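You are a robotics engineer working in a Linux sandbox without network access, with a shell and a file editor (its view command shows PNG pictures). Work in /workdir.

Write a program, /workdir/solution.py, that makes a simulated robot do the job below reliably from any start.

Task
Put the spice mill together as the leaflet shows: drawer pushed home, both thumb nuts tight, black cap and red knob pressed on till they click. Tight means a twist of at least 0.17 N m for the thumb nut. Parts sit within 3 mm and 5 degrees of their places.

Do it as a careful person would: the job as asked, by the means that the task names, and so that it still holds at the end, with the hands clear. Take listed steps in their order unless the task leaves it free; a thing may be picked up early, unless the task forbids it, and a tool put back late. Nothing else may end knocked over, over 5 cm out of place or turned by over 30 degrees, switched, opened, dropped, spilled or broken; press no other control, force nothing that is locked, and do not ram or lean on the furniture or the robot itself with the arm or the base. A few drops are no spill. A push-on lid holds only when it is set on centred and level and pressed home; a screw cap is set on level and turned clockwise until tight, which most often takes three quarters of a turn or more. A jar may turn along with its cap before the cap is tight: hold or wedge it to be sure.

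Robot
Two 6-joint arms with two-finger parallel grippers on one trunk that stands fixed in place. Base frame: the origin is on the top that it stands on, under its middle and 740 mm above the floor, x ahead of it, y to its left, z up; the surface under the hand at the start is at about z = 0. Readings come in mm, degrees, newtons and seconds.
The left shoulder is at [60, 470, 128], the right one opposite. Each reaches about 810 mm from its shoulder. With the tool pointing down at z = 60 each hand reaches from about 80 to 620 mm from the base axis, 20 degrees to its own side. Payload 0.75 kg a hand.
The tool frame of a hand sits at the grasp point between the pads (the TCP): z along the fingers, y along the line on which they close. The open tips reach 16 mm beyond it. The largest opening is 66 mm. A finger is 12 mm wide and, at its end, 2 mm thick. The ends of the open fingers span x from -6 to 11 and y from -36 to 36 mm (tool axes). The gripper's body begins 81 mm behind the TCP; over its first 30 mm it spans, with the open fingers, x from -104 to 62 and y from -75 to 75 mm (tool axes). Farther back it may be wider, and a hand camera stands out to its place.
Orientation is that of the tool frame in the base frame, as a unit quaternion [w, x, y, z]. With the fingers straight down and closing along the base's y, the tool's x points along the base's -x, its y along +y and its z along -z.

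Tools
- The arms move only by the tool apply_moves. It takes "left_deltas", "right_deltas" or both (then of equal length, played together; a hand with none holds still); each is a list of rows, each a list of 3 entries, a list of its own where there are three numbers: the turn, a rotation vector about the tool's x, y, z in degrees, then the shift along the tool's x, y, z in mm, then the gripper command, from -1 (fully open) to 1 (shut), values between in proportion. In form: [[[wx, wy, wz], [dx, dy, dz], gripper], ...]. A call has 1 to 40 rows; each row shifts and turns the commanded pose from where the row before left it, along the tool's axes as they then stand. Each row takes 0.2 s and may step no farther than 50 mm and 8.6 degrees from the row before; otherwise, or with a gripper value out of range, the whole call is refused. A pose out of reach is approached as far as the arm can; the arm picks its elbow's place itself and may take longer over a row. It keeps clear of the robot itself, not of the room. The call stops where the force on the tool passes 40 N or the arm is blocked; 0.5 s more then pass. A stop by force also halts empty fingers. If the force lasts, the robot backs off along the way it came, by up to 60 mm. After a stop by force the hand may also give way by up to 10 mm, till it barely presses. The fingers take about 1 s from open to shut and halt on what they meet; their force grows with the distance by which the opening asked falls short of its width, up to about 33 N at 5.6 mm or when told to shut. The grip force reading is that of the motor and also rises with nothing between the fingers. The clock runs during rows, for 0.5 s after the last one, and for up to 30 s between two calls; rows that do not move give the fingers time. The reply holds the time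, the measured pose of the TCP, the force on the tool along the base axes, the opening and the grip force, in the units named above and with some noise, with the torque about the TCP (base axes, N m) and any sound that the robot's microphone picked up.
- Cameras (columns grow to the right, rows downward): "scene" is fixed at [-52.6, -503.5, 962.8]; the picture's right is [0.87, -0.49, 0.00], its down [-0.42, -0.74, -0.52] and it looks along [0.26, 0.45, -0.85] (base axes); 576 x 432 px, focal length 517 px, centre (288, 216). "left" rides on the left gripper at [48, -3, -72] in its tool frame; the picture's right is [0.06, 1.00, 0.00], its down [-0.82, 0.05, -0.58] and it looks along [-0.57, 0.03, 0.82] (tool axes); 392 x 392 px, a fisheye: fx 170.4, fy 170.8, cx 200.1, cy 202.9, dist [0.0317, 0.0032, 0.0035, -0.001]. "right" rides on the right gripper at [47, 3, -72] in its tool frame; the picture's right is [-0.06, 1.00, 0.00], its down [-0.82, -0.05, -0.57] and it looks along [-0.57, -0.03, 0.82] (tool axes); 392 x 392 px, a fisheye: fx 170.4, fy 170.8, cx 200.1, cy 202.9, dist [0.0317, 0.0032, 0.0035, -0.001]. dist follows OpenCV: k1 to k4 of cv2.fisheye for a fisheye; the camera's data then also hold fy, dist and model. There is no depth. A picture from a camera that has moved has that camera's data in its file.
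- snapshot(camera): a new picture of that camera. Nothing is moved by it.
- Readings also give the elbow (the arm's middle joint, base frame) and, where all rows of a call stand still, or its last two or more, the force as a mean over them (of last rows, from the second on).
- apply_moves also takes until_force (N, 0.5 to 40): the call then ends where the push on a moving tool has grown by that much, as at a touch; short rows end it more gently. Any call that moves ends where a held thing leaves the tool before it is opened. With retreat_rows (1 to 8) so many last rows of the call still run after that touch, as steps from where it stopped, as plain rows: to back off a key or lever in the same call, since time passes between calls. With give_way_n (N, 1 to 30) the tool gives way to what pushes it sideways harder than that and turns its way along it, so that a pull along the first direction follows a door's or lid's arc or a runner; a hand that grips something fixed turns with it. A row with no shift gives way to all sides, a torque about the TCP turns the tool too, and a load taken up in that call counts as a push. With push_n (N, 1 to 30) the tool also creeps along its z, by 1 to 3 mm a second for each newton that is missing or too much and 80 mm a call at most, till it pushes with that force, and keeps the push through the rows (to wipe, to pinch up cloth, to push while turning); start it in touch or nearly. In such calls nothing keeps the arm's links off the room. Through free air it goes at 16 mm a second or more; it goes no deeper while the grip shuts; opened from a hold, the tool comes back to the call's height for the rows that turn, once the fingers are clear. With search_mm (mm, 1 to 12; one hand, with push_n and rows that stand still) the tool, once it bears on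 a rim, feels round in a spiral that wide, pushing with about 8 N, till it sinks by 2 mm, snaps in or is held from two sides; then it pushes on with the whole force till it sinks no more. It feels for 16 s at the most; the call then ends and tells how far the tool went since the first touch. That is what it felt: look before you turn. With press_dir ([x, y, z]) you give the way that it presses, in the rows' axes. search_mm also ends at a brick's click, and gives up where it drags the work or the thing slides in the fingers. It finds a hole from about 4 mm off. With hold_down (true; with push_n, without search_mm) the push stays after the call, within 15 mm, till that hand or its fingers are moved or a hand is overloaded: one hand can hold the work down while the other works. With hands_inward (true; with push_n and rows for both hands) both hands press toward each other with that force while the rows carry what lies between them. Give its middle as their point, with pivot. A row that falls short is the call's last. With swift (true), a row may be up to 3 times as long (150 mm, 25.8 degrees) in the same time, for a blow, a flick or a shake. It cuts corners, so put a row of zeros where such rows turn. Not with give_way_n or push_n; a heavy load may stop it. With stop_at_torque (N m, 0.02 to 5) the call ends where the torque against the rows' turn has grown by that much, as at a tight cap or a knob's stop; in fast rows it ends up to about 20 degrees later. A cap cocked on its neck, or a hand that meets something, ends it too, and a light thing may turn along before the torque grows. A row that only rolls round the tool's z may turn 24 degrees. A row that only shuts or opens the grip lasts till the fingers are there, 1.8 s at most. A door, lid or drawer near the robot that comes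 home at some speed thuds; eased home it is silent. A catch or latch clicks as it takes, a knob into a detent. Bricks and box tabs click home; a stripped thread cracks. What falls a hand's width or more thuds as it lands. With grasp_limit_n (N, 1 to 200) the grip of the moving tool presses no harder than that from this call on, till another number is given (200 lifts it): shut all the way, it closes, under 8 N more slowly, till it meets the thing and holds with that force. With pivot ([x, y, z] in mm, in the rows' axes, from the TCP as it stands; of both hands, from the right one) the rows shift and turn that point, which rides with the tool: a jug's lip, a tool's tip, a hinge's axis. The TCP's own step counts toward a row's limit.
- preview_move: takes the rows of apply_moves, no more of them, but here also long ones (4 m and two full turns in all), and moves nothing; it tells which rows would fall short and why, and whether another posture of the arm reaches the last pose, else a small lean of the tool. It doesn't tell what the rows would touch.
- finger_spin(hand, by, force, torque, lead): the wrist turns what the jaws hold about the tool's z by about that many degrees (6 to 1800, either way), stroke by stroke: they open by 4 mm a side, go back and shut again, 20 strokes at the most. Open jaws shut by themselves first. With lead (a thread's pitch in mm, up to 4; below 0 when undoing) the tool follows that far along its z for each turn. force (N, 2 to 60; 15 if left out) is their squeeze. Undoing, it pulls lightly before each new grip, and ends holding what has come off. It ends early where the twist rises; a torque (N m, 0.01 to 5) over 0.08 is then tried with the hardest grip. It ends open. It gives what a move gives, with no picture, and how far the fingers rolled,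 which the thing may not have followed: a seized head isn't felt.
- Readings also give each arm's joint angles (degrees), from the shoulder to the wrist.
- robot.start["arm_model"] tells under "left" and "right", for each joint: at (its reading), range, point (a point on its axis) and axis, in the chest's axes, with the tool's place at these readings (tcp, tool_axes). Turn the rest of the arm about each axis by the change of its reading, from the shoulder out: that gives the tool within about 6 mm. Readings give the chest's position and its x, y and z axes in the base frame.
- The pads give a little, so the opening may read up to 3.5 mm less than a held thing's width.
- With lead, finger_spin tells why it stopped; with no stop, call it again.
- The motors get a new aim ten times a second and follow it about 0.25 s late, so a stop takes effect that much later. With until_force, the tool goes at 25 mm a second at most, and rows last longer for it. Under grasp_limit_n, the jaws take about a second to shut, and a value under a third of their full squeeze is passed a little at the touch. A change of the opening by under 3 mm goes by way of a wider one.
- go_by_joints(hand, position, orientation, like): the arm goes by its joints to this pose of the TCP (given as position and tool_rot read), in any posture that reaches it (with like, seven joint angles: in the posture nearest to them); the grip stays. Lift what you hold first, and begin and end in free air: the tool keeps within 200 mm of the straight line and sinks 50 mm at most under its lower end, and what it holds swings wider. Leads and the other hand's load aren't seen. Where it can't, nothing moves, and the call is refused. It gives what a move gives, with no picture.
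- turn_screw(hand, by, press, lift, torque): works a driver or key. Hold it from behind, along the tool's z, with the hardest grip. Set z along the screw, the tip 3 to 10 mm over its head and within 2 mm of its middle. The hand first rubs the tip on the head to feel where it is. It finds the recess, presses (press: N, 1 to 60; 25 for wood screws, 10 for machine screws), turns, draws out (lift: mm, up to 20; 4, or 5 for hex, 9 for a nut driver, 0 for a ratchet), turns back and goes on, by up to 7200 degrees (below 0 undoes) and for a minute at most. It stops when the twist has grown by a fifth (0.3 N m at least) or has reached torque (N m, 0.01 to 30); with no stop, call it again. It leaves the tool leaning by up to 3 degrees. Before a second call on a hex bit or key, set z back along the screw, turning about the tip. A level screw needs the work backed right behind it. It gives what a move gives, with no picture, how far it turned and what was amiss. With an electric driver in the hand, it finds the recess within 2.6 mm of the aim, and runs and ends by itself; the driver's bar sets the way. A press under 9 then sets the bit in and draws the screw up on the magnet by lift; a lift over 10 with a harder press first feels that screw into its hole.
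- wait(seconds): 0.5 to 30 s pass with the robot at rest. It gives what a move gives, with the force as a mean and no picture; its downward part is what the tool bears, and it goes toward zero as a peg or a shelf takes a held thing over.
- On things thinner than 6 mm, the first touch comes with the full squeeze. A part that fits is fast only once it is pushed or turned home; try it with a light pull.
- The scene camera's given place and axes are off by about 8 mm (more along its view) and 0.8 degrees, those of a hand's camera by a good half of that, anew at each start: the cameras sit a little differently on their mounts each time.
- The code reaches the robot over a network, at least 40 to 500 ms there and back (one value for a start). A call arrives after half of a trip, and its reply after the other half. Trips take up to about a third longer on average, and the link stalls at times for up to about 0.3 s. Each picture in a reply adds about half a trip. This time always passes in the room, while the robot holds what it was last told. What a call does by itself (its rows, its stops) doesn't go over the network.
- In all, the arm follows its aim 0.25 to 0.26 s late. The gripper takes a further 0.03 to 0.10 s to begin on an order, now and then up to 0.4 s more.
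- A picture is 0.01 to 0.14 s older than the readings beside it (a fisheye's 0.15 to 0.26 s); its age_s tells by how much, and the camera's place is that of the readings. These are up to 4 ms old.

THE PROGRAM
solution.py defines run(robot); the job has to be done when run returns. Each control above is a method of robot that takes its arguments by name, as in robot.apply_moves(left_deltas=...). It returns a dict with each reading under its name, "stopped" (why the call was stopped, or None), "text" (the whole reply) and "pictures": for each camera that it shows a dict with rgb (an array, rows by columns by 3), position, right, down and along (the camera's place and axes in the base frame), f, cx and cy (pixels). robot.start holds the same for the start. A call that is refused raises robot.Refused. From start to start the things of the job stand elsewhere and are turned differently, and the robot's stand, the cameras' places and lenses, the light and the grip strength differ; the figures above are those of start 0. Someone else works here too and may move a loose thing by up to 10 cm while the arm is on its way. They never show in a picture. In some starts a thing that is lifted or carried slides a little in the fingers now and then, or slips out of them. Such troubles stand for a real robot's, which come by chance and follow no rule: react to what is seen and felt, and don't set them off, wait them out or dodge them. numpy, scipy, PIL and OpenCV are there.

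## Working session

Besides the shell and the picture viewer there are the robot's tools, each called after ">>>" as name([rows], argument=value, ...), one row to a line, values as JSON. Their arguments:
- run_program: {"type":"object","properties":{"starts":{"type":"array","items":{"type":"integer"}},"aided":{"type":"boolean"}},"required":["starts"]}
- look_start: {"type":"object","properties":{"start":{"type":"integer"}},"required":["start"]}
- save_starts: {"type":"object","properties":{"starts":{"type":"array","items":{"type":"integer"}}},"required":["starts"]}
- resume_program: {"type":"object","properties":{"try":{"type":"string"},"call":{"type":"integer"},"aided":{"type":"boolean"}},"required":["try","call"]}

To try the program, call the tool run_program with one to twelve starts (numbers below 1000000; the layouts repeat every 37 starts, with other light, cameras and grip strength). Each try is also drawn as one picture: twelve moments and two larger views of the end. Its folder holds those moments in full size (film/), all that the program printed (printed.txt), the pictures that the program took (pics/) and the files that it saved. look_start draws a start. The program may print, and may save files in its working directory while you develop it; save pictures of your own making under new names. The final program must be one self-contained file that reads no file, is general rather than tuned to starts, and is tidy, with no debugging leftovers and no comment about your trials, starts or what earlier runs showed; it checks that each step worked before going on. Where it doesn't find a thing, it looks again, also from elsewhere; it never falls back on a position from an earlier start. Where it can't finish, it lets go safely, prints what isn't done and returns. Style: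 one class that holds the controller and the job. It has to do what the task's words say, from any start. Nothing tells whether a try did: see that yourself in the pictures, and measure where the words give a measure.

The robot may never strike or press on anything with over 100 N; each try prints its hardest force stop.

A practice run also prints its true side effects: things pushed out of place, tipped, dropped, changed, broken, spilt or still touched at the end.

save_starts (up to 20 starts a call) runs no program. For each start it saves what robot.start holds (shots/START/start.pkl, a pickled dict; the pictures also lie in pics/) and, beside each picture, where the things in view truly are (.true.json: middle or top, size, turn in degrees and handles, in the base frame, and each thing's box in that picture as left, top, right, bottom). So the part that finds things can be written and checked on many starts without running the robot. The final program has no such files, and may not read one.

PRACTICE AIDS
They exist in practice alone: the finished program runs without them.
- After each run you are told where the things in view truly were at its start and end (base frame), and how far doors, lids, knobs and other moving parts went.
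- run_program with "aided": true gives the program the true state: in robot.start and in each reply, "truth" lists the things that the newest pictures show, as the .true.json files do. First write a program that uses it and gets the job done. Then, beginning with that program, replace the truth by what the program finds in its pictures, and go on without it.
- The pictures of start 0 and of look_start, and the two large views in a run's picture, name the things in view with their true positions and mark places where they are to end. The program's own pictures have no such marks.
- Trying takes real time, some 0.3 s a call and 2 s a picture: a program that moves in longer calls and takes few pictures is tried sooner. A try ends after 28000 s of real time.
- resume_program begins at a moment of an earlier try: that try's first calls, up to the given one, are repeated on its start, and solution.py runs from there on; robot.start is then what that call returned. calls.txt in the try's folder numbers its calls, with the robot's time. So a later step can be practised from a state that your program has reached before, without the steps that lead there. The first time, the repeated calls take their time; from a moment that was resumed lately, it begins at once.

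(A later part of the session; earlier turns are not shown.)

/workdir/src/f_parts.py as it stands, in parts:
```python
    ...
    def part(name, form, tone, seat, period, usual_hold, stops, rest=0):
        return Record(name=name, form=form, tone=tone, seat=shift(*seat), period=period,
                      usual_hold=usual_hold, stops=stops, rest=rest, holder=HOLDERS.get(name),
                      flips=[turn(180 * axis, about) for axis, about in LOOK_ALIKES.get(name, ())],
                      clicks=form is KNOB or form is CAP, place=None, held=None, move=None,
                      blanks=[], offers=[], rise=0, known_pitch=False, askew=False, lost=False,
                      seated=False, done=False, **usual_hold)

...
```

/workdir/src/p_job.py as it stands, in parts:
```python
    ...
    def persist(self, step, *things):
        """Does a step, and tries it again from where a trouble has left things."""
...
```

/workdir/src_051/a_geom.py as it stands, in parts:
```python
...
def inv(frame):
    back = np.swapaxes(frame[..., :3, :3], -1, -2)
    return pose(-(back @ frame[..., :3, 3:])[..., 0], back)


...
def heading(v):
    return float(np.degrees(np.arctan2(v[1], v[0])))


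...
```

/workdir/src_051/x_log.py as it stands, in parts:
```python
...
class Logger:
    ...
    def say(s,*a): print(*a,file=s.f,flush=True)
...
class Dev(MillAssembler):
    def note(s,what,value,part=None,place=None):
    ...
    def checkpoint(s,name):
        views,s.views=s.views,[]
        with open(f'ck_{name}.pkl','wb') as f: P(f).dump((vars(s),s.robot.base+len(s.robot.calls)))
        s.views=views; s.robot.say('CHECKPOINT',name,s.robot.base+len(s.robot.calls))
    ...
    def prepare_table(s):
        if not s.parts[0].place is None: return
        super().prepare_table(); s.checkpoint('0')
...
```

```bash
cd /workdir; cat src/j_plan.py src/k_pick.py
```

```text
    # ------------------------------------------------------------ choosing a grasp

    def posture_costs(self, arm, tools, backs, width, but=(), room=0.2):
        """How awkward and how tight each pose of the tool is, with the way back from it."""
        costs, rows, joints = np.full(len(tools), np.inf), [], []
        for row in np.flatnonzero(tools[:, 2, 2] < -0.6):
            near = self.joints_for(arm, tools[row], 3.0)
            far = None if near is None else self.joints_for(arm, backs[row], 3.0)
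            if far is not None and np.abs(far - near).max() < 60:
                rows.append(row)
                joints.append([near, (2 * near + far) / 3, far])
        if rows:
            q = np.array(joints)
            gaps = self.clearance(arm, q.reshape(-1, 6), width, but).reshape(-1, 3).min(1)
            awkward = (np.maximum(q[..., 2] - 135, 0) / 12 + np.maximum(q[..., 4] - 108, 0) / 8
                       + np.maximum(25 - q[..., 4], 0) / 8 + np.maximum(48 - q[..., 2], 0) / 10
                       + np.maximum(np.abs(q[..., 5]) - 140, 0) / 20) ** 2
            tight = 0.5 * np.maximum(3.5 - gaps, 0) ** 2 + 0.05 * np.maximum(12 - gaps, 0)
            costs[rows] = np.where(gaps > room, awkward.max(1) + tight, np.inf)
        lean = np.degrees(np.arccos(np.clip(-tools[:, 2, 2], -1, 1)))
        return (costs + (lean / 25) ** 2 + arm.reluctance
                + self.whim * self.random.random(len(costs)))

    def grasps(self, part, place, leans):
        """Poses of the tool in the part's frame, raised where the tips would touch the floor."""
        tools = np.array([place @ pose(part.grip, part.frame @ hand_rotation(yaw, lean))
                          for lean in leans for yaw in part.yaws]) @ shift(-PAD_X, 0, -PAD_Z)
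        half = opening_for(part) / 2
        tips = apply(tools, [(x, y, TIP) for x in (-1.1, 8.5)
                             for y in (-half - 6, -half, half, half + 6)])
        gaps = (tips[..., 2] - self.floor_at(tips)).min(1)
        tools[:, 2, 3] += np.clip(2 - gaps, part.rise, 5.5).round()
        return inv(place) @ tools

    def pick_costs(self, arm, part, place, grasps):
        """Besides the posture: fingers askew, a part seen end on, and tips that foul it."""
        tools = place @ grasps
        kept, part.place = part.place, place
        costs = self.posture_costs(arm, tools, tools @ shift(z=-APPROACH), opening_for(part))
        part.place = kept
        least, most = END_ON.get(part.name, (0, 0))
        end_on = np.clip(grasps[:, 2, 0], least, most) - least
        tips = apply(grasps, [(x, side * (part.width / 2 + y), TIP) for x in (-1.1, 8.5)
                              for side in (-1, 1) for y in (2.5, 6, 10)])
        fouling = depth_in_shape(part.form, tips.reshape(-1, 3)).reshape(len(tips), -1).max(1)
        return costs + (tools[:, 2, 1] / 0.25) ** 2 + 20 * end_on + 2 * np.clip(fouling + 2, 0, 2)

    def put_costs(self, arm, part, goals, entries, grasps, room=0.2):
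        """For each goal of the part and each grasp; entries are where the part comes from."""
        tools, backs = ((np.array(a)[:, None] @ grasps).reshape(-1, 4, 4) for a in (goals, entries))
        _, first, index = np.unique(np.round(tools.reshape(-1, 16) + 0.00123, 2), axis=0,
                                    return_index=True, return_inverse=True)
        costs = self.posture_costs(arm, tools[first], backs[first], part.width + 7, [part], room)
        return costs[index].reshape(len(goals), -1)

    def seat_of(self, part):
        return self.fixtures['mill'].place @ part.seat

    def seat_goals(self, part):
        """The ways that the part may sit on the mill, and where each one is entered."""
        seat = self.seat_of(part)
        if part.form is DRAWER:
            return [seat @ shift(y=-DRAWER_LEFT_OUT)], [seat @ shift(0, -DRAWER_ENTRY, 6)]
        goals = [seat @ turn(Z * yaw) for yaw in range(0, 360, part.period or 15)]
        return goals, [goal @ shift(z=part.stops[0] + 20) for goal in goals]

    def best_move(self, part, goals, entries, later=None):
        """The cheapest arm, grasp and goal for taking the part to one of the goals;
        for goals on the table, later is what each one costs afterwards."""
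        best, leans = Record(cost=np.inf), STEEP_LEANS if tilt_of(part.place) > 35 else LEANS
        grasps = self.grasps(part, part.place, leans)
        if later is not None:
            grasps = np.vstack([grasps, self.grasps(part, goals[0], leans)])
        for arm in self.arms:
            picks = self.pick_costs(arm, part, part.place, grasps)
            rows = np.flatnonzero(picks < picks.min() + 12)
            if len(rows):
                costs = self.put_costs(arm, part, goals, entries, grasps[rows]) + picks[rows]
                side_on = 20 * np.maximum(-grasps[rows, 2, 0] - 0.5, 0)
                costs = costs + (side_on if later is None else later[:, None])
                goal, grasp = np.unravel_index(costs.argmin(), costs.shape)
                if costs.min() < best.cost:
                    best = Record(cost=costs.min(), arm=arm, grasp=grasps[rows[grasp]],
                                  goal=goals[goal], final=False)
        return best

    def free_places(self, part, rotations, most):
        """Places on the table or the crank board where the part, so turned, has room."""
        form, mill = part.form, self.fixtures['mill'].place
        spots = GROUND[60:165:11, 70:305:11].reshape(-1, 3)
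        spots = spots[(self.floor_at(spots) < 11) & ~self.off_limits(spots + 30 * X)]
        if part.form is not DRAWER and not self.part(DRAWER).seated:
            spots = spots[norm(spots - apply(mill, -150 * Y), axis=1) > 70 + form.reach]
        things = [thing for thing in list(self.fixtures.values()) + self.parts
                  if thing is not part and thing.place is not None]
        points = np.vstack([apply(thing.place, thing.form.points) for thing in things])
        taken = cKDTree(points[:, :2])
        outline = np.stack(np.meshgrid(*np.linspace(form.low, form.high, 5).T), -1).reshape(-1, 3)
        floors = self.floor_at(spots)[:, None] * Z
        places = np.vstack([pose(spots + floors) @ self.resting(form, 0 * Z, rotation)
                            for rotation in rotations])
        room = taken.query(apply(places, outline)[..., :2], distance_upper_bound=30)[0].min(1)
        worth = np.minimum(room, 30) + self.random.uniform(0, 12, len(room))
        return [places[k] for k in np.argsort(-worth) if room[k] > 12][:most]

    def fringe_costs(self, places):
        """Costs of places from which a part that tips or rolls would soon be out of reach."""
        spots = np.array(places)[:, :2, 3]
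        inner = np.min([norm(spots - arm.shoulder[:2], axis=1) for arm in self.arms], axis=0)
        return (np.maximum(260 - inner, 0) + np.maximum(200 - spots[:, 0], 0)) / 12

    def relay_move(self, part):
        """The best move to a free place from which the part can be taken to its seat."""
        period = part.period or 30
        places = self.free_places(part, [rot(Z * yaw) for yaw in range(0, period, 30)],
                                  200 if period == 360 else 25)
        if not places:
            return Record(cost=np.inf)
        later, grasps = np.full(len(places), np.inf), self.grasps(part, places[0], LEANS)
        for arm in self.arms:
            seats = self.put_costs(arm, part, *self.seat_goals(part), grasps).min(0)
            rows = np.argsort(seats)[:min(40, np.isfinite(seats).sum())]
            if len(rows):
                later = np.minimum(later, [
                    (self.pick_costs(arm, part, place, grasps[rows]) + seats[rows]).min()
                    for place in places])
        later += self.fringe_costs(places) / 4
        rows = np.argsort(later)[:100 if period == 360 else 12]
        goals = [places[row] @ turn(Z * yaw) for row in rows for yaw in range(0, 360, period)]
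        move = self.best_move(part, goals, shift(z=40) @ np.array(goals),
                              2 * np.repeat(later[rows], 360 // period))
        move.cost = move.cost / 2 + 3
        return move

    def aside_move(self, arm, part, grasp):
        """The best move to a free place with this grasp, leaving the part as upright as can be.

        A part that will not stand is laid down with its top toward the shoulder.
        """
        repose = SPINDLE_LYING if part.form is SPINDLE else 0
        if abs(grasp[2, 1]) > 0.7:
            slants = [rot(X * side) for side in (-45, -35, -25, 0, 25, 35, 45)]
        else:
            slants = [rot(Y * lean) for lean in range(-50, 51, 5)]
        rotations = np.array([hand_rotation(yaw, 0) @ slant @ grasp[:3, :3].T
                              for yaw in range(0, 360, 30) for slant in slants])
        odds = np.array([abs(tilt_of(rotation) - repose) for rotation in rotations])
        for band in range(0, 40, 11):
            chosen = rotations[np.abs(odds - odds.min() - band - 5) < 5.5]
            goals = np.array(self.free_places(part, chosen, 700) if len(chosen) else [])
            if len(goals):
                tilts = np.array([tilt_of(goal) for goal in goals])
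                outward = (goals[:, :2, 2] * unit(goals[:, :2, 3] - arm.shoulder[:2])).sum(1)
                costs = (self.put_costs(arm, part, goals, shift(z=40) @ goals, grasp[None])[:, 0]
                         + np.abs(tilts - repose) / 4 + 5 * (tilts > 25) * (1 + outward)
                         + self.fringe_costs(goals))
                if np.isfinite(costs.min()):
                    return Record(cost=costs.min(), arm=arm, grasp=grasp,
                                  goal=goals[costs.argmin()], final=False)
        return Record(cost=np.inf)

    def tumble_move(self, part):
        """A move that leaves a part more upright, or better placed, than it lies."""
        moves = [Record(cost=np.inf)]
        tilt = tilt_of(part.place[:3, :3] @ part.frame)
        for slant in range(45, -1, -9) if tilt > 45 else (0, 20, 40):
            grasps = self.grasps(part, part.place, (tilt - slant, slant - tilt))
            for arm in self.arms:
                picks = self.pick_costs(arm, part, part.place, grasps)
                for row in np.argsort(picks)[:min(2, np.isfinite(picks).sum())]:
                    moves.append(self.aside_move(arm, part, grasps[row]))
                    moves[-1].cost += picks[row]
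            if sum(move.cost < 60 for move in moves) > 2:
                break
        return min(moves, key=lambda move: move.cost)

    def plan(self, part):
        """The part's next move: to its seat, or to a place from which that goes better."""
        vars(part).update(part.usual_hold)
        move = self.best_move(part, *self.seat_goals(part))
        move.final = True
        if move.cost > 4.5 + self.whim and part.form is not SPINDLE:
            move = min(move, self.relay_move(part), key=lambda move: move.cost)
        for way in [part.usual_hold] + other_holds(part):
            if np.isinf(move.cost):
                vars(part).update(way)
                move = self.tumble_move(part)
        if np.isinf(move.cost):
            part.lost = True
            raise Trouble('no hand gets a hold of the %s' % part.name)
        self.note('plan', (move.cost, move.arm.name, move.final, np.degrees(np.arcsin(-move.grasp[2, 0]))))
        return move

    def share_out_nuts(self):
        """Gives each thumb nut the stud that it gets to best."""
        nuts = [part for part in self.parts if part.form is NUT]
        costs = []
        for _ in range(2):
            nuts[0].seat, nuts[1].seat = nuts[1].seat, nuts[0].seat
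            moves = [self.best_move(nut, *self.seat_goals(nut)) for nut in nuts]
            costs.append(sum(min(move.cost, 8) for move in moves))
        if costs[0] < costs[1]:
            nuts[0].seat, nuts[1].seat = nuts[1].seat, nuts[0].seat

    # ------------------------------------------------------------ measuring close up

    def refit(self, part, views, spread, tilt):
        """Fits a part that lies on the table to pictures; says how well it fits."""
        form, place = part.form, part.place
        if spread > 2:
            sigma = np.array([spread, spread, 1.5, tilt, tilt, 4 * (part.period > 0)])
            place, _ = self.home_in(views, form, place, sigma, 1.0 + spread / 3)
        backs = [inv(view.camera) for view in views]
        found = fit_edges([(view, form, self.covers(view.camera)) for view in views],
                          lambda x: [back @ nudge(part.place, x, form.middle) for back in backs],
                          (3 * spread, 3 * spread, 1.5, tilt, tilt, 10), (3, 2, 1.5, 1.2, 1.2),
                          step_to(part.place, place, form.middle))
        part.place = nudge(part.place, found.x, form.middle)
        return found.score

    def fit_held(self, view, part, slack):
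        """Measures how the part lies in the fingers, and looks wider where it has slid.

        It slides up or down rather than across, so the fit is made in a frame that hangs plumb.
        The camera sees pitch poorly; that of a part which stood level is known from the pick.
        """
        down = -self.tool_at(view.arm)[2, :3]
        plumb = turn(-Y * heading(down[[2, 0]]))
        seen, held = Record(**{**vars(view), 'camera': plumb @ view.arm.mount}), plumb @ part.held
        back, item = inv(seen.camera), (view, part.form, self.covers(view.camera))

        def fit(slack, pitch, place):
            across = slack if part.form.reach > 40 else 0.4 + 0.2 * slack
            roll = min(0.45 * pitch + 0.2, 0.7 * slack + 0.3)
            sigma = np.array([across, 0.5, slack, roll, pitch, 1.5])
            if slack > 1:
                place, _ = self.home_in([seen], part.form, place, 0.7 * sigma, 2.5)
            found = fit_edges([item], lambda x: [back @ nudge(held, x, part.grip)], sigma,
                              (3, 2, 1.5, 1.2, 1.2), step_to(held, place, part.grip))
            return found.score, inv(plumb) @ nudge(held, found.x, part.grip)

        score, part.held = fit(slack, 0.45 if part.known_pitch else 1.5 * slack, held)
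        if score < 0.7 * part.usual_fit:
            turns = [pitch * Y for pitch in range(-48, 49, 12)]
            turns += [size * axis for size in (-7, 7, -16, 16) for axis in (X, Z) if part.period]
            fits = [fit(5, 7.5, nudge(held, (0, 0, 0, *way), part.grip)) for way in turns]
            fits = [(wide - 0.002 * angle(place[:3, 2], part.held[:3, 2]), place)
                    for wide, place in fits]
            slid = fit(5, 0.45, held)
            wide, place = max(fits + [slid], key=lambda entry: entry[0] + 0.05 * (entry is slid))
            self.note('wide', (score, wide, part.usual_fit))
            if wide > score + 0.06:
                part.known_pitch &= place is slid[1]
                score, part.held = wide, place
        return score

    @staticmethod
    def fit_slide(view, spindle):
        """Measures only how far the held spindle has slid; its burr is lost against the ring."""
        item, seen = (view, SPINDLE_HEAD, ()), inv(view.arm.mount) @ spindle.held
        fits = [fit_edges([item], lambda x: [seen @ shift(z=x[0])], [4], (2, 1.5, 1.2), [start])
                for start in (0, 4, -4, -8, -12)]
        found = max(fits, key=lambda fit: fit.score - 0.008 * abs(fit.x[0]))
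        spindle.held = spindle.held @ shift(z=found.x[0])
        return found.score

    def move_mill(self, place):
        self.fixtures['mill'].place = place
        for part in self.parts:
            if part.seated:
                part.place = place @ part.sits

    def assembly(self, view, place, but):
        """The edges that a view shows of the mill at a place and of what is on it, but for some."""
        seated = [part for part in self.parts if part.seated]
        things = [(MILL, pose())] + [(part.form, part.sits) for part in seated]
        covers = [(form, inv(view.camera) @ place @ sits) for form, sits in things]
        held, points, tangents = view.arm.holding, [], []
        if held is not None:
            covers.append((held.form, inv(view.arm.mount) @ held.held))
        for k, (form, sits) in enumerate(things):
            if k == 0 or not any(seated[k - 1] is other for other in but):
                found = visible_edges(view, form, covers[k][1], covers[:k] + covers[k + 1:])
                points.append(apply(sits, found[0]))
                tangents.append(found[1] @ sits[:3, :3].T)
        return wire(points, tangents, 100 * Z)

    def fit_mill(self, view, slack, but=None):
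        """Measures where the mill lies as seen from this hand; but is a part not to go by.

        Nor does the crank serve, for it turns freely.
        """
        place, back = self.fixtures['mill'].place, inv(view.camera)
        but = [but, self.part(CRANK), self.part(KNOB)]

        def fit(form, guess, spread):
            found = fit_edges([(view, form, ())], lambda x: [back @ nudge(place, x, form.middle)],
                              spread * np.array([2, 2, 2, .5, .5, .7]), (4, 3, 2, 1.5, 1.2),
                              step_to(place, guess, form.middle))
            return found.score, nudge(place, found.x, form.middle)

        edges = self.assembly(view, place, but)
        fits = [fit(edges, place, slack)]
        for spread in (3, 5, 8, 8, 12):
            if max(score for score, _ in fits) < 0.24 or spread <= max(slack, 3):
                sigma = spread * np.array([1, 1, .6, .15, .15, .25])
                guess, _ = self.home_in([view], edges, place, sigma, 1 + spread / 3)
                fits.append(fit(edges, guess, spread))
        score, guess = max(fits, key=lambda entry: entry[0])
        if norm(apply(guess, edges.middle) - apply(place, edges.middle)) > 2:
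            score, guess = fit(self.assembly(view, guess, but), guess, max(slack, 5))
        if score < 0.17:
            bare = self.assembly(view, guess, self.parts)
            if fit(bare, guess, max(slack, 5))[0] < 0.16:
                self.mill_lost = True
                raise Trouble('the mill is not where it was')
        self.move_mill(guess)
        return score  # dev

    def crank_heading(self):
        return heading(apply(self.part(CRANK).sits, CRANK_THROW * X))

    def turn_crank(self, yaw):
        """Notes which way the crank, and with it the knob's seat, points on the mill."""
        crank, knob = self.part(CRANK), self.part(KNOB)
        crank.sits = turn(Z * yaw) @ DROOPING_CRANK
        knob.sits = knob.seat = crank.sits @ KNOB_ON_CRANK
        self.move_mill(self.fixtures['mill'].place)

    def fit_crank(self, view):
        """Measures where the crank points; says whether the picture makes that clear."""
        crank, knob, mill = self.part(CRANK), self.part(KNOB), self.fixtures['mill'].place
        form = CRANK_WITH_KNOB if knob.seated else CRANK
        back, covers = inv(view.camera), self.covers(view.camera, [crank, knob])

        def fit(yaw):
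            rest = mill @ turn(Z * yaw) @ DROOPING_CRANK
            guess, _ = self.home_in([view], form, rest, np.array([1.5, 1.5, 0.7, 0.4, 0.4, 3]),
                                    2.0, 120)
            found = fit_edges([(view, form, covers)], lambda x: [back @ nudge(rest, x, HUB)],
                              (1.5, 1.5, 0.7, 0.8, 0.8, 8), (3, 2, 1.5, 1.2),
                              step_to(rest, guess, HUB))
            place = nudge(rest, found.x, HUB)
            merit = evidence(view, form, back @ place, covers) + found.score - 0.002 * found.oddness
            return merit, heading(apply(inv(mill) @ place, CRANK_THROW * X))

        fits = [fit(self.crank_heading() + yaw) for yaw in (-4, 0, 4, *range(0, 360, 8))]
        merit, yaw = max(fits)
        rival = max(other for other, way in fits if abs(wrap(way - yaw)) > 25)
        clear = merit > max(rival + 0.08, 0.3)
        self.note('crank', (merit, rival, yaw), crank)
        if clear:
            self.turn_crank(yaw)
        return clear

    def fit_pin(self, view, knob):
        """Measures the held knob's seat on the crank, which knob and fingers partly hide."""
        crank, back = self.part(CRANK), inv(view.camera) @ self.fixtures['mill'].place
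        covers = self.covers(view.camera, [crank]) + [(KNOB, inv(view.arm.mount) @ knob.held)]
        found = fit_edges([(view, CRANK, covers)], lambda x: [back @ nudge(crank.sits, x, HUB)],
                          (1, 1, 0.5, 0.5, 0.5, 1.5), (3, 2, 1.5, 1.2))
        knob.seat = nudge(crank.sits, found.x, HUB) @ KNOB_ON_CRANK

    # ------------------------------------------------------------ picking up

    def check_on(self, arm, part, spread):
        """Measures a part that the hand is closing in on."""
        before = part.place
        tilt = 3.0 if tilt_of(before) > 6 else 0.2 if part.holder is not None else 1.0
        view = self.look(arm)
        score = part.usual_fit = self.refit(part, [view], spread, tilt)
        part.place = self.unsunk(part.form, part.place, view, 4.5)
        self.note('check', score, part)
        if score < (0.04 if part.form is SPINDLE else 0.12):
            part.place, part.lost = before, True
            raise Trouble('the %s is no longer there' % part.name)

    def pick(self, arm, part, grasp):
        self.take_turn(arm)
        self.set_opening(arm, opening_for(part))
        self.travel(arm, part.place @ grasp @ shift(z=-APPROACH))
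        self.check_on(arm, part, 5)
        for _ in range(3):
            tool = part.place @ grasp
            self.reach(arm, tool @ shift(z=-18), tool[:3, 2], 1.2)
            self.check_on(arm, part, 3)
            if norm((inv(self.tool_at(arm)) @ part.place @ grasp)[:2, 3]) < 1.3:
                break
        self.close_in(arm, part.place @ grasp)
        self.check_on(arm, part, 2)
        held = inv(self.tool_at(arm)) @ part.place
        part.known_pitch = tilt_of(part.place) < 7 and len(part.yaws) > 4
        if part.known_pitch:
            pitch = swing(held[:3, 2], self.tool_at(arm)[2, :3])[1]
            held = nudge(held, (0, 0, 0, 0, pitch * min(1, 20 / part.form.reach), 0), part.grip)
        self.set_opening(arm, 0, grasp_limit_n=200)
        self.note('shut', arm.width, part)
        if abs(arm.width - part.width) > 4:
            part.lost, part.rise = True, 2 * (arm.width > part.width)
            raise Trouble('the fingers missed the %s' % part.name)
        held[1, 3] -= apply(held, part.grip)[1]
        part.held, part.place, part.askew, arm.holding = held, None, False, part
        self.lift(arm, max(self.thread_left(part, self.tool_at(arm) @ held, 30),
                           30 if part.holder is None else 45))
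        if part.form is not SPINDLE:
            _a = self.fit_held(self.look(arm), part, 2.0)
            self.note('held', _a, part)

    def release(self, arm, part):
        self.relax(arm)
        self.set_opening(arm, part.width + 9)
        part.place, part.holder, arm.holding = self.tool_at(arm) @ part.held, None, None

    def set_down(self, arm, part, goal):
        self.travel(arm, shift(z=40) @ goal @ inv(part.held))
        self.fit_held(self.look(arm), part, 2.0)
        self.reach(arm, shift(z=14) @ goal @ inv(part.held), -Z, 2.0)
        self.go_on(arm, shift(z=-3) @ goal @ inv(part.held))
        self.release(arm, part)
        part.lost = True
        if abs(self.tool_at(arm)[2, 1]) > 0.3:
            self.glide(arm, self.tool_at(arm) @ shift(z=-30), 10)
        self.lift(arm, 40)

    def fetch(self, part):
        """Gets the part into a hand that can put it on the mill; gives that arm and the
        goal, as seen from the part's seat. A turn of the hand that has failed is avoided."""
        for _ in range(7):
            if not any(arm.holding is part for arm in self.arms):
                if part.lost:
                    self.look_for(part)
                part.move = self.plan(part)
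                self.pick(part.move.arm, part, part.move.grasp)
            arm = part.move.arm
            self.take_turn(arm)
            if not part.move.final:
                self.set_down(arm, part, part.move.goal)
                continue
            goals, entries = self.seat_goals(part)
            costs = self.put_costs(arm, part, goals, entries, inv(part.held)[None], -2)[:, 0]
            costs += [2 * sum(angle(tool[:3, 1], way) < 25 for way in part.offers)
                      for tool in np.array(goals) @ inv(part.held)]
            if np.isfinite(costs.min()):
                return arm, inv(self.seat_of(part)) @ goals[costs.argmin()]
            self.put_aside()
        raise Trouble('the %s does not come to lie well' % part.name)
```

View /workdir/runs/054_start219/film.png

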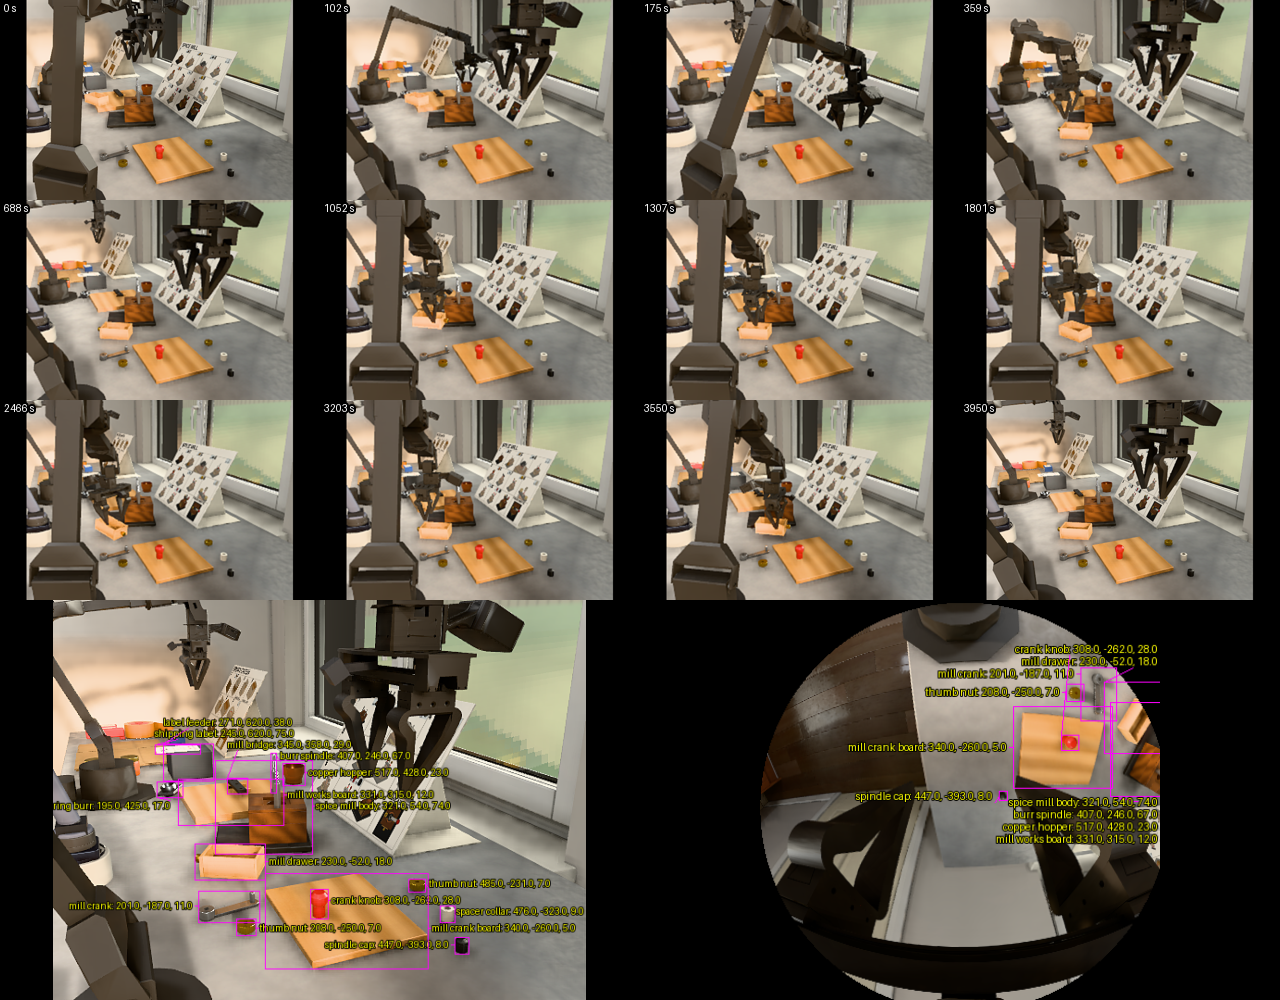

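```bash
cd /workdir; cat src/n_drawer.py src/p_job.py; sed -n 1,5p runs/054_start219/calls.txt | cut -c1-250; cat pics.py
```

```text
    # ------------------------------------------------------------ the drawer

    def clear_the_way(self, part):
        """Moves a part aside if it lies where the drawer has to pass."""
        self.put_aside()
        if part.lost:
            self.look_for(part)
        x, y, z = apply(inv(self.fixtures['mill'].place) @ part.place, part.form.points).T
        if np.any((np.abs(x) < 35) & (y > -190) & (y < -50) & (z > 16)):
            move = self.relay_move(part)
            if np.isfinite(move.cost):
                self.pick(move.arm, part, move.grasp)
                self.set_down(move.arm, part, move.goal)

    def slide_in(self, drawer):
        """Slides the drawer into its slot, nose first, as far as the fingers have room."""
        arm, goal = self.fetch(drawer)
        entry = shift(0, -DRAWER_ENTRY, 0.8) @ turn(-2 * X, DRAWER_NOSE)
        self.travel(arm, self.tool_for(drawer, shift(0, -14, 36) @ entry))
        self.measure(arm, drawer, entry, 5)
        self.align(arm, drawer, entry, 1.0, DOWN_AND_IN, DRAWER_NOSE)
        for step in (shift(y=17) @ entry @ turn(X, DRAWER_NOSE), goal @ shift(z=0.8)):
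            for _ in range(2):
                self.go_on(arm, self.tool_for(drawer, step))
                short = -self.measure(arm, drawer, step, 4)[1, 3]
                if short < 6:
                    break
            else:
                break
        if step[1, 3] - short < entry[1, 3] + 10:
            for back in (3, 10):
                self.relax(arm)
                self.glide(arm, self.tool_for(drawer, shift(y=-back) @ entry), 8)
            raise Trouble('the drawer does not go into its slot')
        self.leave(arm, drawer, shift(y=step[1, 3] - short))
        self.inspect(self.look(arm), drawer, drawer.sits)

    def drawer_gap(self, drawer):
        """Looks how far the drawer stands out."""
        knob = apply(self.fixtures['mill'].place @ drawer.seat, DRAWER_KNOB)
        return self.inspect(self.peer(knob, 75), drawer, drawer.seat, reach=84)

    def push_stance(self, drawer, gap):
        """The arm and the stance that push the drawer in farthest, and the gap that is left."""
        for left in range(0, max(int(gap) - 8, 1), 12):
            with suppress(Trouble):
                return *self.stance_at(apply(drawer.seat, DRAWER_KNOB - (left + 5) * Y),
                                       range(0, 181, 15), LEANS, 0, [drawer], (PAD_X, 0, 6),
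                                       back=(left - gap - 14) * Y), left
        raise Trouble('no hand gets at the drawer')

    def push_home(self, drawer):
        """Pushes on the drawer's knob with the shut fingers."""
        mill, gap, beyond = self.fixtures['mill'], (drawer.seat - drawer.sits)[1, 3], 3
        for _ in range(5):
            arm, stance, left = self.push_stance(drawer, gap)
            start = shift(y=left - gap - 9) @ stance
            self.take_turn(arm)
            self.set_opening(arm, 45)
            self.travel(arm, mill.place @ shift(0, -12, 34) @ start)
            self.fit_mill(self.look(arm), 5)
            self.set_opening(arm, 0)
            self.reach(arm, mill.place @ start, mill.place[:3, :3] @ DOWN_AND_IN, 1.2)
            self.go_on(arm, mill.place @ shift(y=beyond * (left == 0)) @ stance)
            self.note('pushed', ((inv(mill.place @ stance) @ self.tool_at(arm))[:3, 3], arm.force))
            self.relax(arm)
            self.glide(arm, mill.place @ shift(0, -16, 16) @ stance, 10)
            drawer.sits = drawer.seat @ shift(y=-left)
            gap, beyond = self.drawer_gap(drawer), beyond + 3 * (left == 0)
            if gap < 2 and left == 0:
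                return
        raise Trouble('the drawer does not go home')

    # ------------------------------------------------------------ the job

    def press_on(self, arm, part, goal):
        """Presses the held knob or cap down till it clicks."""
        for force in (9, 15, 22):
            if not self.clicked:
                self.press(arm, force, [pose()] * 12)
            if not self.clicked:
                self.way_left(arm, part, goal)
        if not self.clicked and self.whim < 1:
            raise Trouble('the %s does not click' % part.name)

    def take_up_play(self, arm):
        """Draws the held bridge against its studs, to offset the crank's pull on the spindle."""
        self.relax(arm)
        self.glide(arm, shift(*-6 * self.fixtures['mill'].place[:3, 0]) @ self.tool_at(arm), 2)

    def is_caught(self, arm, part):
        """Whether the held part is so far on that lifting it could take more along."""
        if arm.holding is not part or part.name not in CATCH:
            return False
        aside, over = CATCH[part.name]
        x, y, z = (inv(self.seat_of(part)) @ self.tool_at(arm) @ part.held)[:3, 3]
        return np.hypot(x, y) < aside and -8 < z < over

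    def set_on(self, part):
        """Puts a part on the mill from above, and looks that it sits there."""
        arm, goal = self.fetch(part)
        self.bring(arm, part, goal)
        try:
            self.lower(arm, part, goal)
            if part.clicks:
                self.press_on(arm, part, goal)
            elif part.form is BRIDGE:
                self.take_up_play(arm)
        except Trouble:
            if not self.is_caught(arm, part):
                raise
            self.note('CAUGHT', 0)
        self.leave(arm, part, goal)
        part.done = part.clicks and self.clicked
        if part.done:
            return
        proud = self.inspect(self.look(arm), part, part.sits, part.rest + 4.5)
        if part.form is NUT and proud < -0.5:
            part.seated, part.place = False, part.place @ part.flips[0]
            raise Trouble('the %s is upside down and slides down its stud' % part.name)
        if proud > part.rest + 4.5:
            part.seated = False
            raise Trouble('the %s does not sit right' % part.name)

    def check_seat(self, part):
        """Finds a part that has got away, and notes it as seated if it has dropped into place."""
        self.look_for(part)
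        place, middle = part.place, part.form.middle
        if (norm(apply(place, middle) - apply(self.seat_of(part), middle + 4 * Z)) < 14
                and not 30 < tilt_of(place) < 150):
            with suppress(Trouble):
                proud = self.inspect(self.peer(apply(place, middle), 55), part, part.seat)
                if (-1 if tilt_of(place) > 90 else -3) < proud < part.rest + 4.5:
                    return
            part.place, part.seated, part.lost = place, False, False

    def press_home(self, part):
        """Presses on top of a part with the shut fingers till it clicks.

        One that stays silent time and again, and is seen to be down, has clicked unheard.
        """
        top = apply(part.sits, part.form.high * Z)
        arm, stance = self.stance_at(top + 2 * Z, range(0, 360, 30), (0, 10, 20), 0, [part],
                                     (PAD_X, 0, TIP))
        self.clicked = False
        self.straddle(arm, stance, 0)
        for force in (12, 20, 30):
            if not self.clicked:
                self.press(arm, force, [pose()] * 12)
        part.done = self.clicked
        self.lift(arm)
        if not part.done:
            view = self.peer(apply(part.place, part.form.middle), 70)
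            if self.inspect(view, part, part.seat) > 1.5 or self.whim < 2:
                raise Trouble('the %s does not click' % part.name)

    def find_crank(self):
        """Looks which way the crank points."""
        view, crank = None, self.part(CRANK)
        for _ in range(4):
            view = self.peer(apply(self.fixtures['mill'].place @ crank.sits, (25, 0, 15)), 60, view)
            self.fit_mill(view, 5)
            if self.fit_crank(view):
                return self.crank_heading()
        raise Trouble('the crank is not seen on the spindle')

    def square_crank(self):
        """Turns the crank back to its mark by its knob, if it has moved off."""
        crank, knob = self.part(CRANK), self.part(KNOB)
        mark = apply(DROOPING_CRANK @ KNOB_ON_CRANK, knob.usual_hold['grip'])
        crank.done = False
        for count in range(10):
            yaw = self.find_crank()
            if abs(yaw) < 1.5 + 0.3 * count:
                crank.done = True
                return
            if abs(yaw) > 10:
                twist = -np.clip(yaw, -30, 30)
                self.pinch(rot(Z * yaw) @ mark, range(0, 360, 30), 40, [knob], twist)
            else:
                twist = -yaw
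                self.pinch(mark, (0, 180), 40 + 2.5 * abs(yaw), [knob])
            self.turn_crank(yaw + twist)
        raise Trouble('the crank does not stay at its mark')

    def install(self, part):
        """Does the leaflet's step for a part, or what is left of it."""
        form = part.form
        if part.lost and (form is NUT or part.clicks):
            self.check_seat(part)
        if form is CRANK and not part.seated and len(self.free_arms()) == 2:
            self.square_spindle()
        if form is BRIDGE and part.offers:
            if part.lost:
                self.look_for(part)
            if part.place is None or not self.thread_left(part, part.place, 30):
                self.right_spindle()
        if part.clicks:
            with suppress(Trouble):
                self.find_crank()
        if not part.seated:
            (self.slide_in if form is DRAWER else self.set_on)(part)
        if form is DRAWER:
            self.push_home(part)
        elif form is NUT:
            self.screw_down(part)
        elif form is CRANK:
            self.turn_crank(self.crank_heading())
        elif part.clicks and not part.done:
            self.press_home(part)
        part.done = True

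    def check_drawer(self):
        drawer = self.part(DRAWER)
        drawer.done = False
        if self.drawer_gap(drawer) > 2.5:
            self.push_home(drawer)
        drawer.done = True

    def put_aside(self):
        """Sets down what the hands hold, if need be with the fingertips on the table."""
        for arm in self.arms:
            for slack in (0, 12, 24, None):
                if arm.holding is None:
                    break
                if slack is None:
                    raise Trouble('there is no room for the %s' % arm.holding.name)
                move = self.aside_move(arm, arm.holding, inv(arm.holding.held) @ shift(z=-slack))
                if np.isfinite(move.cost):
                    self.take_turn(arm)
                    self.set_down(arm, arm.holding, shift(z=max(slack - 12, 0)) @ move.goal)

    def way_up(self, arm):
        """How far a hand has to rise to be clear; a part may be threaded on the mill."""
        part, tool = arm.holding, self.tool_at(arm)
        threaded = 0 if part is None else self.thread_left(part, tool @ part.held, 30)
        return max(threaded, 10) if threaded else 45 * (tool[2, 3] < 225)

    def raise_hands(self):
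        """Opens fingers that are shut on something fixed, and lifts hands that are low."""
        for arm in filter(self.way_up, self.arms):
            self.relax(arm)
            if arm.holding is None and arm.grip == 1:
                self.set_opening(arm, min(arm.width + 9, 66))
            self.lift(arm, self.way_up(arm))

    def withdraw(self):
        self.mill_lost = False
        self.raise_hands()
        self.put_aside()
        for arm in sorted(self.arms, key=lambda arm: arm.side * self.tool_at(arm)[1, 3]):
            self.park(arm)

    def recover(self, regrip):
        """Gets the hands clear after a trouble, and finds the mill if it has been moved."""
        held = [arm.holding for arm in self.arms if arm.holding is not None]
        for part in held:
            part.holder = None
        self.raise_hands()
        if self.mill_lost:
            self.find_mill()
        if any(part.askew or regrip and part.form is not SPINDLE for part in held):
            self.put_aside()

    def persist(self, step, *things):
        """Does a step, and tries it again from where a trouble has left things."""
        for attempt in range(ATTEMPTS):
            self.whim = 0.5 * attempt
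            for arm in self.arms:
                arm.reluctance = self.random.uniform(0, max(attempt - 1, 0))
            try:
                if attempt:
                    self.recover(attempt % 3 == 0)
                return step(*things)
            except (Trouble, self.robot.Refused, ValueError, cv2.error) as trouble:
                self.note('TROUBLE', str(trouble))
                reason = str(trouble)
        raise Trouble(reason)

    def prepare_table(self):
        self.persist(self.survey)
        self.persist(self.find_parts)
        self.views = []
        self.share_out_nuts()
        for part in self.parts[1:]:
            self.persist(self.clear_the_way, part)

    def build(self):
        for part in self.parts:
            if not part.done:
                self.persist(self.install, part)
        self.persist(self.square_crank)
        self.persist(self.check_drawer)

    def run(self):
        try:
            self.prepare_table()
            self.build()
        except Trouble as trouble:
            print('Stopped, because %s.' % trouble)
        try:
            self.persist(self.withdraw)
        except Trouble as trouble:
            print('The hands are not clear, because %s.' % trouble)
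        undone = [part.name for part in self.parts if not part.done]
        print('Not done: %s.' % ', '.join(undone) if undone else 'The spice mill is put together.')


def run(robot):
    MillAssembler(robot).run()
1 3.0 s apply_moves
2 5.5 s apply_moves
3 7.2 s apply_moves
4 7.4 s snapshot
5 9.6 s apply_moves
"""mont.py RUNDIR from to size cols : montage of the program's own pictures"""
import sys,glob,os,cv2,numpy as np
d,a,b,size,cols=sys.argv[1],*map(int,sys.argv[2:6]); step=int(sys.argv[6]) if len(sys.argv)>6 else 1
fs=sorted((int(os.path.basename(f).split('_')[0]),f) for f in glob.glob(f'/workdir/runs/{d}/pics/*.png'))
fs=[(n,f) for n,f in fs if a<=n<=b][::step]; ims=[]
for n,f in fs:
    im=cv2.resize(cv2.imread(f)[50:310,70:330],(size,size)); cv2.putText(im,f'{n}{f.split("_")[-1][0]}',(3,14),0,0.5,(0,255,255),1); ims.append(im)
ims+=[np.zeros_like(ims[0])]*(-len(ims)%cols)
cv2.imwrite('/workdir/v/a.png',np.vstack([np.hstack(ims[i:i+cols]) for i in range(0,len(ims),cols)])); print(len(fs))
```

```bash
cd /workdir; cat src/x_log.py src/x9.py src/x12.py mk.sh off.py; ls runs/054_start219
```

```text
import time,pickle,os,glob,copy
np.set_printoptions(precision=2,suppress=True,linewidth=200)
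class Logger:
    def __init__(s,robot):
        s.r=robot; s.start=robot.start; s.Refused=robot.Refused; s.calls=[]; s.log=[]; s.last=robot.start; s.tag=''; s.notes=[]; s.truth=robot.start.get('truth'); s.base=0; s.f=open('notes.txt','w')
    def __getattr__(s,name):
        def call(**kw):
            t=time.time(); r=getattr(s.r,name)(**kw)
            lean={k:v for k,v in r.items() if k not in('pictures','truth')}
            s.calls.append((name,kw,lean,time.time()-t,s.tag))
            if name=='snapshot':
                s.log.append(dict(cam=kw['camera'],tag=s.tag,pic=r['pictures'][kw['camera']],truth=r.get('truth'),read={k:v for k,v in s.last.items() if k not in('pictures','truth')},call=len(s.calls)))
                s.truth=r.get('truth')
            elif 't' in r:
                s.last=r
                opts={k:v for k,v in kw.items() if 'deltas' not in k and name!='go_by_joints'}
                if r.get('stopped') or set(opts)-{'grasp_limit_n'} or any(w in r['text'].lower() for w in('sound','heard','click','thud')):
                    s.say('   call',s.base+len(s.calls),name,opts,'STOP',r.get('stopped'),'|',' / '.join(l for l in r['text'].split('\n') if not l.startswith(('left_','right_','chest','t:'))))
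            return r
        return call
    def say(s,*a): print(*a,file=s.f,flush=True)
    def save(s): pickle.dump(dict(log=s.log,calls=s.calls,start=dict(s.start),notes=s.notes,base=s.base),open('log.pkl','wb'))
TRUE={'drawer':'mill drawer','ring burr':'ring burr','spindle':'burr spindle','hopper':'copper hopper','bridge':'mill bridge','thumb nut':'thumb nut','spacer':'spacer collar','crank':'mill crank','red knob':'crank knob','black cap':'spindle cap'}
FORMS={k:v for k,v in globals().items() if isinstance(v,Record) and hasattr(v,'solids')}
class P(pickle.Pickler):
    def persistent_id(s,o):
        if isinstance(o,Logger): return 'robot'
        if isinstance(o,Record):
            for k,v in FORMS.items():
                if v is o: return k
class U(pickle.Unpickler):
    def persistent_load(s,k): return s.robot if k=='robot' else FORMS[k]
def rel_truth(truth,name):
    if not truth: return ''
    mill=[t for t in truth if 'body' in t['name']]
    if not mill: return ''
    M=pose([*mill[0]['centre'][:2],0],rot(Z*mill[0]['yaw']))@shift(0,27.5)
    return ' '.join(f"true{apply(inv(M),t['centre']).round(1)} y{wrap(t['yaw']-mill[0]['yaw']):.0f} t{t['tilt']}" for t in truth if t['name']==TRUE[name] and norm(apply(inv(M),t['centre'])[:2])<170)
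def off_truth(truth,part):
    ts=[t for t in truth or [] if t['name']==TRUE[part.name]]
    if not ts: return ''
    c=apply(part.place,part.form.middle); t=min(ts,key=lambda t:norm(c-t['centre']))
    return f" err{(c-t['centre']).round()} T{t['tilt']}"+(f" y{wrap(heading(part.place[:3,0])-t['yaw'],part.period):.0f}" if part.period else '')
class Dev(MillAssembler):
    def note(s,what,value,part=None,place=None):
        if place is not None:
            kept,part.place=part.place,place; s.note(what,value,part); part.place=kept; return
        if what=='TROUBLE':
            s.troubles=getattr(s,'troubles',0)+1
            import sys,traceback
            if not isinstance(sys.exc_info()[1],Trouble): s.robot.say('TROUBLE-BUG',traceback.format_exc()[-700:])
            if s.troubles>9: s.robot.say('TROUBLE',value); raise RuntimeError('too many troubles')
        mb=__import__('resource').getrusage(0).ru_maxrss//1024
        if mb>getattr(s,'mb',500)+60: s.mb=mb; s.robot.say('MEMORY',mb,what)
        lg=s.robot; f=lambda v: ' '.join(map(f,v)) if isinstance(v,tuple) else ('%.2f'%v if isinstance(v,float) else str(v))
        o=f'{lg.base+len(lg.calls)} p{len(lg.log)-1} {lg.last["t"]:.0f}s {part.name if part else ""} {what} {f(value)}'
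        if part is not None:
            if part.place is not None and not part.seated: o+=f' @{apply(part.place,part.form.middle).round(1)} t{tilt_of(part.place):.1f}'+off_truth(lg.truth,part)
            elif part.held is not None and part.place is None: o+=f' held{apply(part.held,part.grip).round(1)} ax{np.degrees(part.held[:2,2]).round(1)} '+rel_truth(lg.truth,part.name)
            else: o+=' '+rel_truth(lg.truth,part.name)
        lg.say(o)
        if lg.log:
            arm=s.arms[lg.log[-1]['cam']=='right']
            if lg.log[-1]['call']==len(lg.calls):
                cam=s.tool_at(arm)@arm.mount; key=lambda form:[k for k,v in FORMS.items() if v is form][0]
                lg.log[-1]['shapes']=[(key(t.form),inv(cam)@t.place) for t in s.parts+[s.fixtures['mill']] if t.place is not None]+([(key(arm.holding.form),inv(arm.mount)@arm.holding.held)] if arm.holding else [])
                lg.log[-1].update(mount=arm.mount,camera=cam,tag=what)
    def checkpoint(s,name):
        views,s.views=s.views,[]
        with open(f'ck_{name}.pkl','wb') as f: P(f).dump((vars(s),s.robot.base+len(s.robot.calls)))
        s.views=views; s.robot.say('CHECKPOINT',name,s.robot.base+len(s.robot.calls))
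    @classmethod
    def restore(cls,lg,run,name):
        with open(glob.glob(f'/workdir/runs/{run}/ck_{name}.pkl')[0],'rb') as f: u=U(f); u.robot=lg; d,lg.base=u.load()
        m=cls.__new__(cls); vars(m).update(d)
        for p,q in zip(m.parts,part_list()): vars(p).update({k:v for k,v in vars(q).items() if k not in('place','held','seated','move','lost','done','seat','holder')})
        m.whim=0.0; m.troubles=0
        for a in m.arms: a.reluctance=0.0
        return m
    def true_parts(s,truth):
        for name,tn in TRUE.items():
            ts=[t for t in truth if t['name']==tn]
            for part,t in zip([p for p in s.parts if p.name==name],ts):
                part.place=pose(t['centre'],rot(Z*t['yaw']))@shift(*-part.form.middle)
    def install(s,part):
        s.robot.say('=====',part.name); super().install(part); s.checkpoint(str([p is part for p in s.parts].index(True)+1))
    def prepare_table(s):
        if not s.parts[0].place is None: return
        super().prepare_table(); s.checkpoint('0')
def guarded(f):
    def run(robot):
        import traceback
        lg=Logger(robot); t0=time.time()
        try: f(lg)
        except Exception: lg.say(traceback.format_exc()[-900:]); print('CRASH')
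        finally: lg.say('END t',lg.last['t'],'cpu',round(time.process_time()),'real',round(time.time()-t0),'in calls',round(sum(c[3] for c in lg.calls)),'MB',__import__('resource').getrusage(0).ru_maxrss//1024); lg.save()
    return run


@guarded
def run(lg):
    Dev(lg).run()


class Short(Dev):
    def tell(s,arm,what):
        s.look(arm); T={t['name']:t for t in s.robot.truth}; b=T['spice mill body']; a=np.radians(b['yaw']); R=np.array([[np.cos(a),np.sin(a)],[-np.sin(a),np.cos(a)]])
        f=lambda n:(R@(np.array(T[n]['centre'][:2])-b['centre'][:2])-(0,27.5)).round(1) if n in T else None
        s.robot.say('PLAY',what,'body',b['centre'][:2],b['yaw'],'bridge',f('mill bridge'),T['mill bridge']['centre'][2],T['mill bridge']['tilt'],'ring',f('ring burr'),'spindle',f('burr spindle'),'hand',(inv(s.fixtures['mill'].place)@s.tool_at(arm))[:3,3].round(1),'F',(s.fixtures['mill'].place[:3,:3].T@arm.force).round())
    def take_up_play(s,arm):
        s.tell(arm,'down')
        s.relax(arm); s.glide(arm,shift(*4*s.fixtures['mill'].place[:3,0])@s.tool_at(arm),2); s.tell(arm,'+4  ')
        super().take_up_play(arm); s.tell(arm,'-4  '); s.last_arm=arm
@guarded
def run(lg):
    m=Short(lg); m.persist(m.survey); m.parts=[p for p in m.parts]; m.persist(m.find_parts); m.views=[]
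    for part in m.parts[1:5]: m.persist(m.install,part)
    m.tell(m.last_arm,'free')
#!/bin/bash
# mk.sh TAIL... : concatenates the final pieces and the given dev pieces
cd /workdir/src; cat [a-w]_*.py "$@" > ../solution.py; python3 -m py_compile ../solution.py
"""offline replay helpers"""
import glob,pickle,sys,time,json
from mont import mont,load
src=''.join(open(f).read() for f in sorted(glob.glob('/workdir/src/[a-w]_*.py')))
open('/tmp/_all.py','w').write(src); exec(compile(src,'/tmp/_all.py','exec'))
np.set_printoptions(precision=2,suppress=True,linewidth=200)
class Replay:
    def __init__(s,d): s.start=d['start']; s.d=d
    def snapshot(s,camera): return {'pictures':{camera:s.l['pic']}}
def view_of(m,l):
    arm=m.arms[l['cam']=='right']; m.read(arm,l['read']); m.robot.l=l; v=m.look(arm); v.l=l; v.tag=l['tag']; return v
def offline(run):
    d=load(run); m=MillAssembler(Replay(d)); m.d=d
    for arm in m.arms:
        vs=[]
        for p,w in [(d['start']['pictures'][arm.name],d['start'][arm.name+'_width'])]+[(l['pic'],l['read'][arm.name+'_width']) for l in d['log'] if l['cam']==arm.name and l['tag']=='fing']:
            v=prepare(p); v.width=w; vs.append(v)
        arm.mount,sc=find_mount(vs,arm.mount)
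    m.views=[view_of(m,l) for l in d['log'] if l['tag']=='survey']
    T={}
    for t in d['start']['truth']+[t for l in d['log'] if l['tag']=='survey' for t in l['truth'] or []]: T[t['name'],round(t['centre'][0]/30) if t['name']=='thumb nut' else 0,round(t['centre'][1]/30) if t['name']=='thumb nut' else 0]=t
    m.truth=list(T.values()); return m
def true_place(m,name):
    t=[t for t in m.truth if t['name']==name][0]; P=pose([*t['centre'][:2],0],rot(Z*t['yaw']))
    return P@shift(0,27.5) if 'body' in name else P
def draw(view,shapes,sc=4,crop=None,pad=8,size=None):
    pts=[project(view.lens,apply(pl,visible_edges(view,f,pl,[(a,b) for a,b in shapes if b is not pl])[0])) for f,pl in shapes]
    if crop is None:
        a=np.vstack(pts) if sum(map(len,pts)) else np.array([[0,0],[391,391.]]); lo=np.maximum(a.min(0)-pad,0).astype(int); hi=np.minimum(a.max(0)+pad,view.rgb.shape[1::-1]).astype(int); crop=(*lo,*hi)
    if size: sc=size/max(crop[2]-crop[0],crop[3]-crop[1])
    im=(view.rgb[crop[1]:crop[3],crop[0]:crop[2],::-1]**.8*255).astype(np.uint8); im=cv2.resize(im,None,fx=sc,fy=sc,interpolation=cv2.INTER_CUBIC)
    for k,p in enumerate(pts):
        for u in (p-crop[:2]+0.5)*sc-0.5: cv2.circle(im,(int(u[0]*16),int(u[1]*16)),12,[(0,255,0),(255,255,0),(255,0,255),(0,255,255)][k%4],-1,cv2.LINE_AA,4)
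    return im
STARTS=(2,5,9,10,13,15,19,23,25,26,27,32)
FIX={'mill':MILL,'works board':WORKS_BOARD,'crank board':CRANK_BOARD,'leaflet':LEAFLET}
def calibrated(s):
    m=offline(f'9.{s}'); arms,fx=pickle.load(open(f'/tmp/cal{s}.pkl','rb'))
    for a,(o,b,g,mt) in zip(m.arms,arms): a.offsets,a.base,a.grey,a.mount=o,b,g,mt
    m.fixtures={n:Record(name=n,form=FIX[n],place=p) for n,p in fx.items()}
    for v in m.views: v.camera=m.tool_at(v.arm,v.q)@v.arm.mount
    return m
KINDS=['mill drawer','ring burr','burr spindle','copper hopper','mill bridge','thumb nut','spacer collar','mill crank','crank knob','spindle cap']
exec(open('/workdir/src/x_log.py').read().replace("open('notes.txt','w')","None"))
def restored(run,name,logrun=None):
    d=load(logrun or int(run[:3])); m=Dev.restore(Replay(d),run,name); m.d=d; return m
def logged_view(m,i):
    l=m.d['log'][i]; arm=m.arms[l['cam']=='right']; m.read(arm,l['read']); m.robot.l=l; v=m.look(arm); v.l=l; return v
calls.txt
film
film.png
pics
printed.txt
solution.py
```

```bash
cd /workdir; cat > src/x13.py <<'EOF'

class Short(Dev):
    def put_costs(s,arm,part,goals,entries,grasps,room=0.2):
        c=super().put_costs(arm,part,goals,entries,grasps,room)
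        if room<0:
            s.robot.say('PUT',arm.name,c.ravel()[:4],'planned',super().put_costs(arm,part,goals,entries,part.move.grasp[None],room).ravel()[:4],'delta',(inv(part.move.grasp)@inv(part.held))[:3,3].round(1))
            s.puts=getattr(s,'puts',0)+1; s.checkpoint('put%d'%s.puts)
        return c
    def plan(s,part):
        s.plans=getattr(s,'plans',0)+1; s.checkpoint('plan%d'%s.plans)
        if s.plans>4: raise RuntimeError('enough')
        return super().plan(part)
@guarded
def run(lg):
    m=Short(lg); m.prepare_table(); lg.say('mill',m.fixtures['mill'].place[:3,3],heading(m.fixtures['mill'].place[:3,0]))
    for p in m.parts: m.note('found',0,p)
    m.persist(m.install,m.parts[0])
EOF
./mk.sh x_log.py x13.py; awk '{print $4}' runs/054_start219/calls.txt | sort | uniq -c
```

```text
   1531 apply_moves
    165 go_by_joints
    589 snapshot
```

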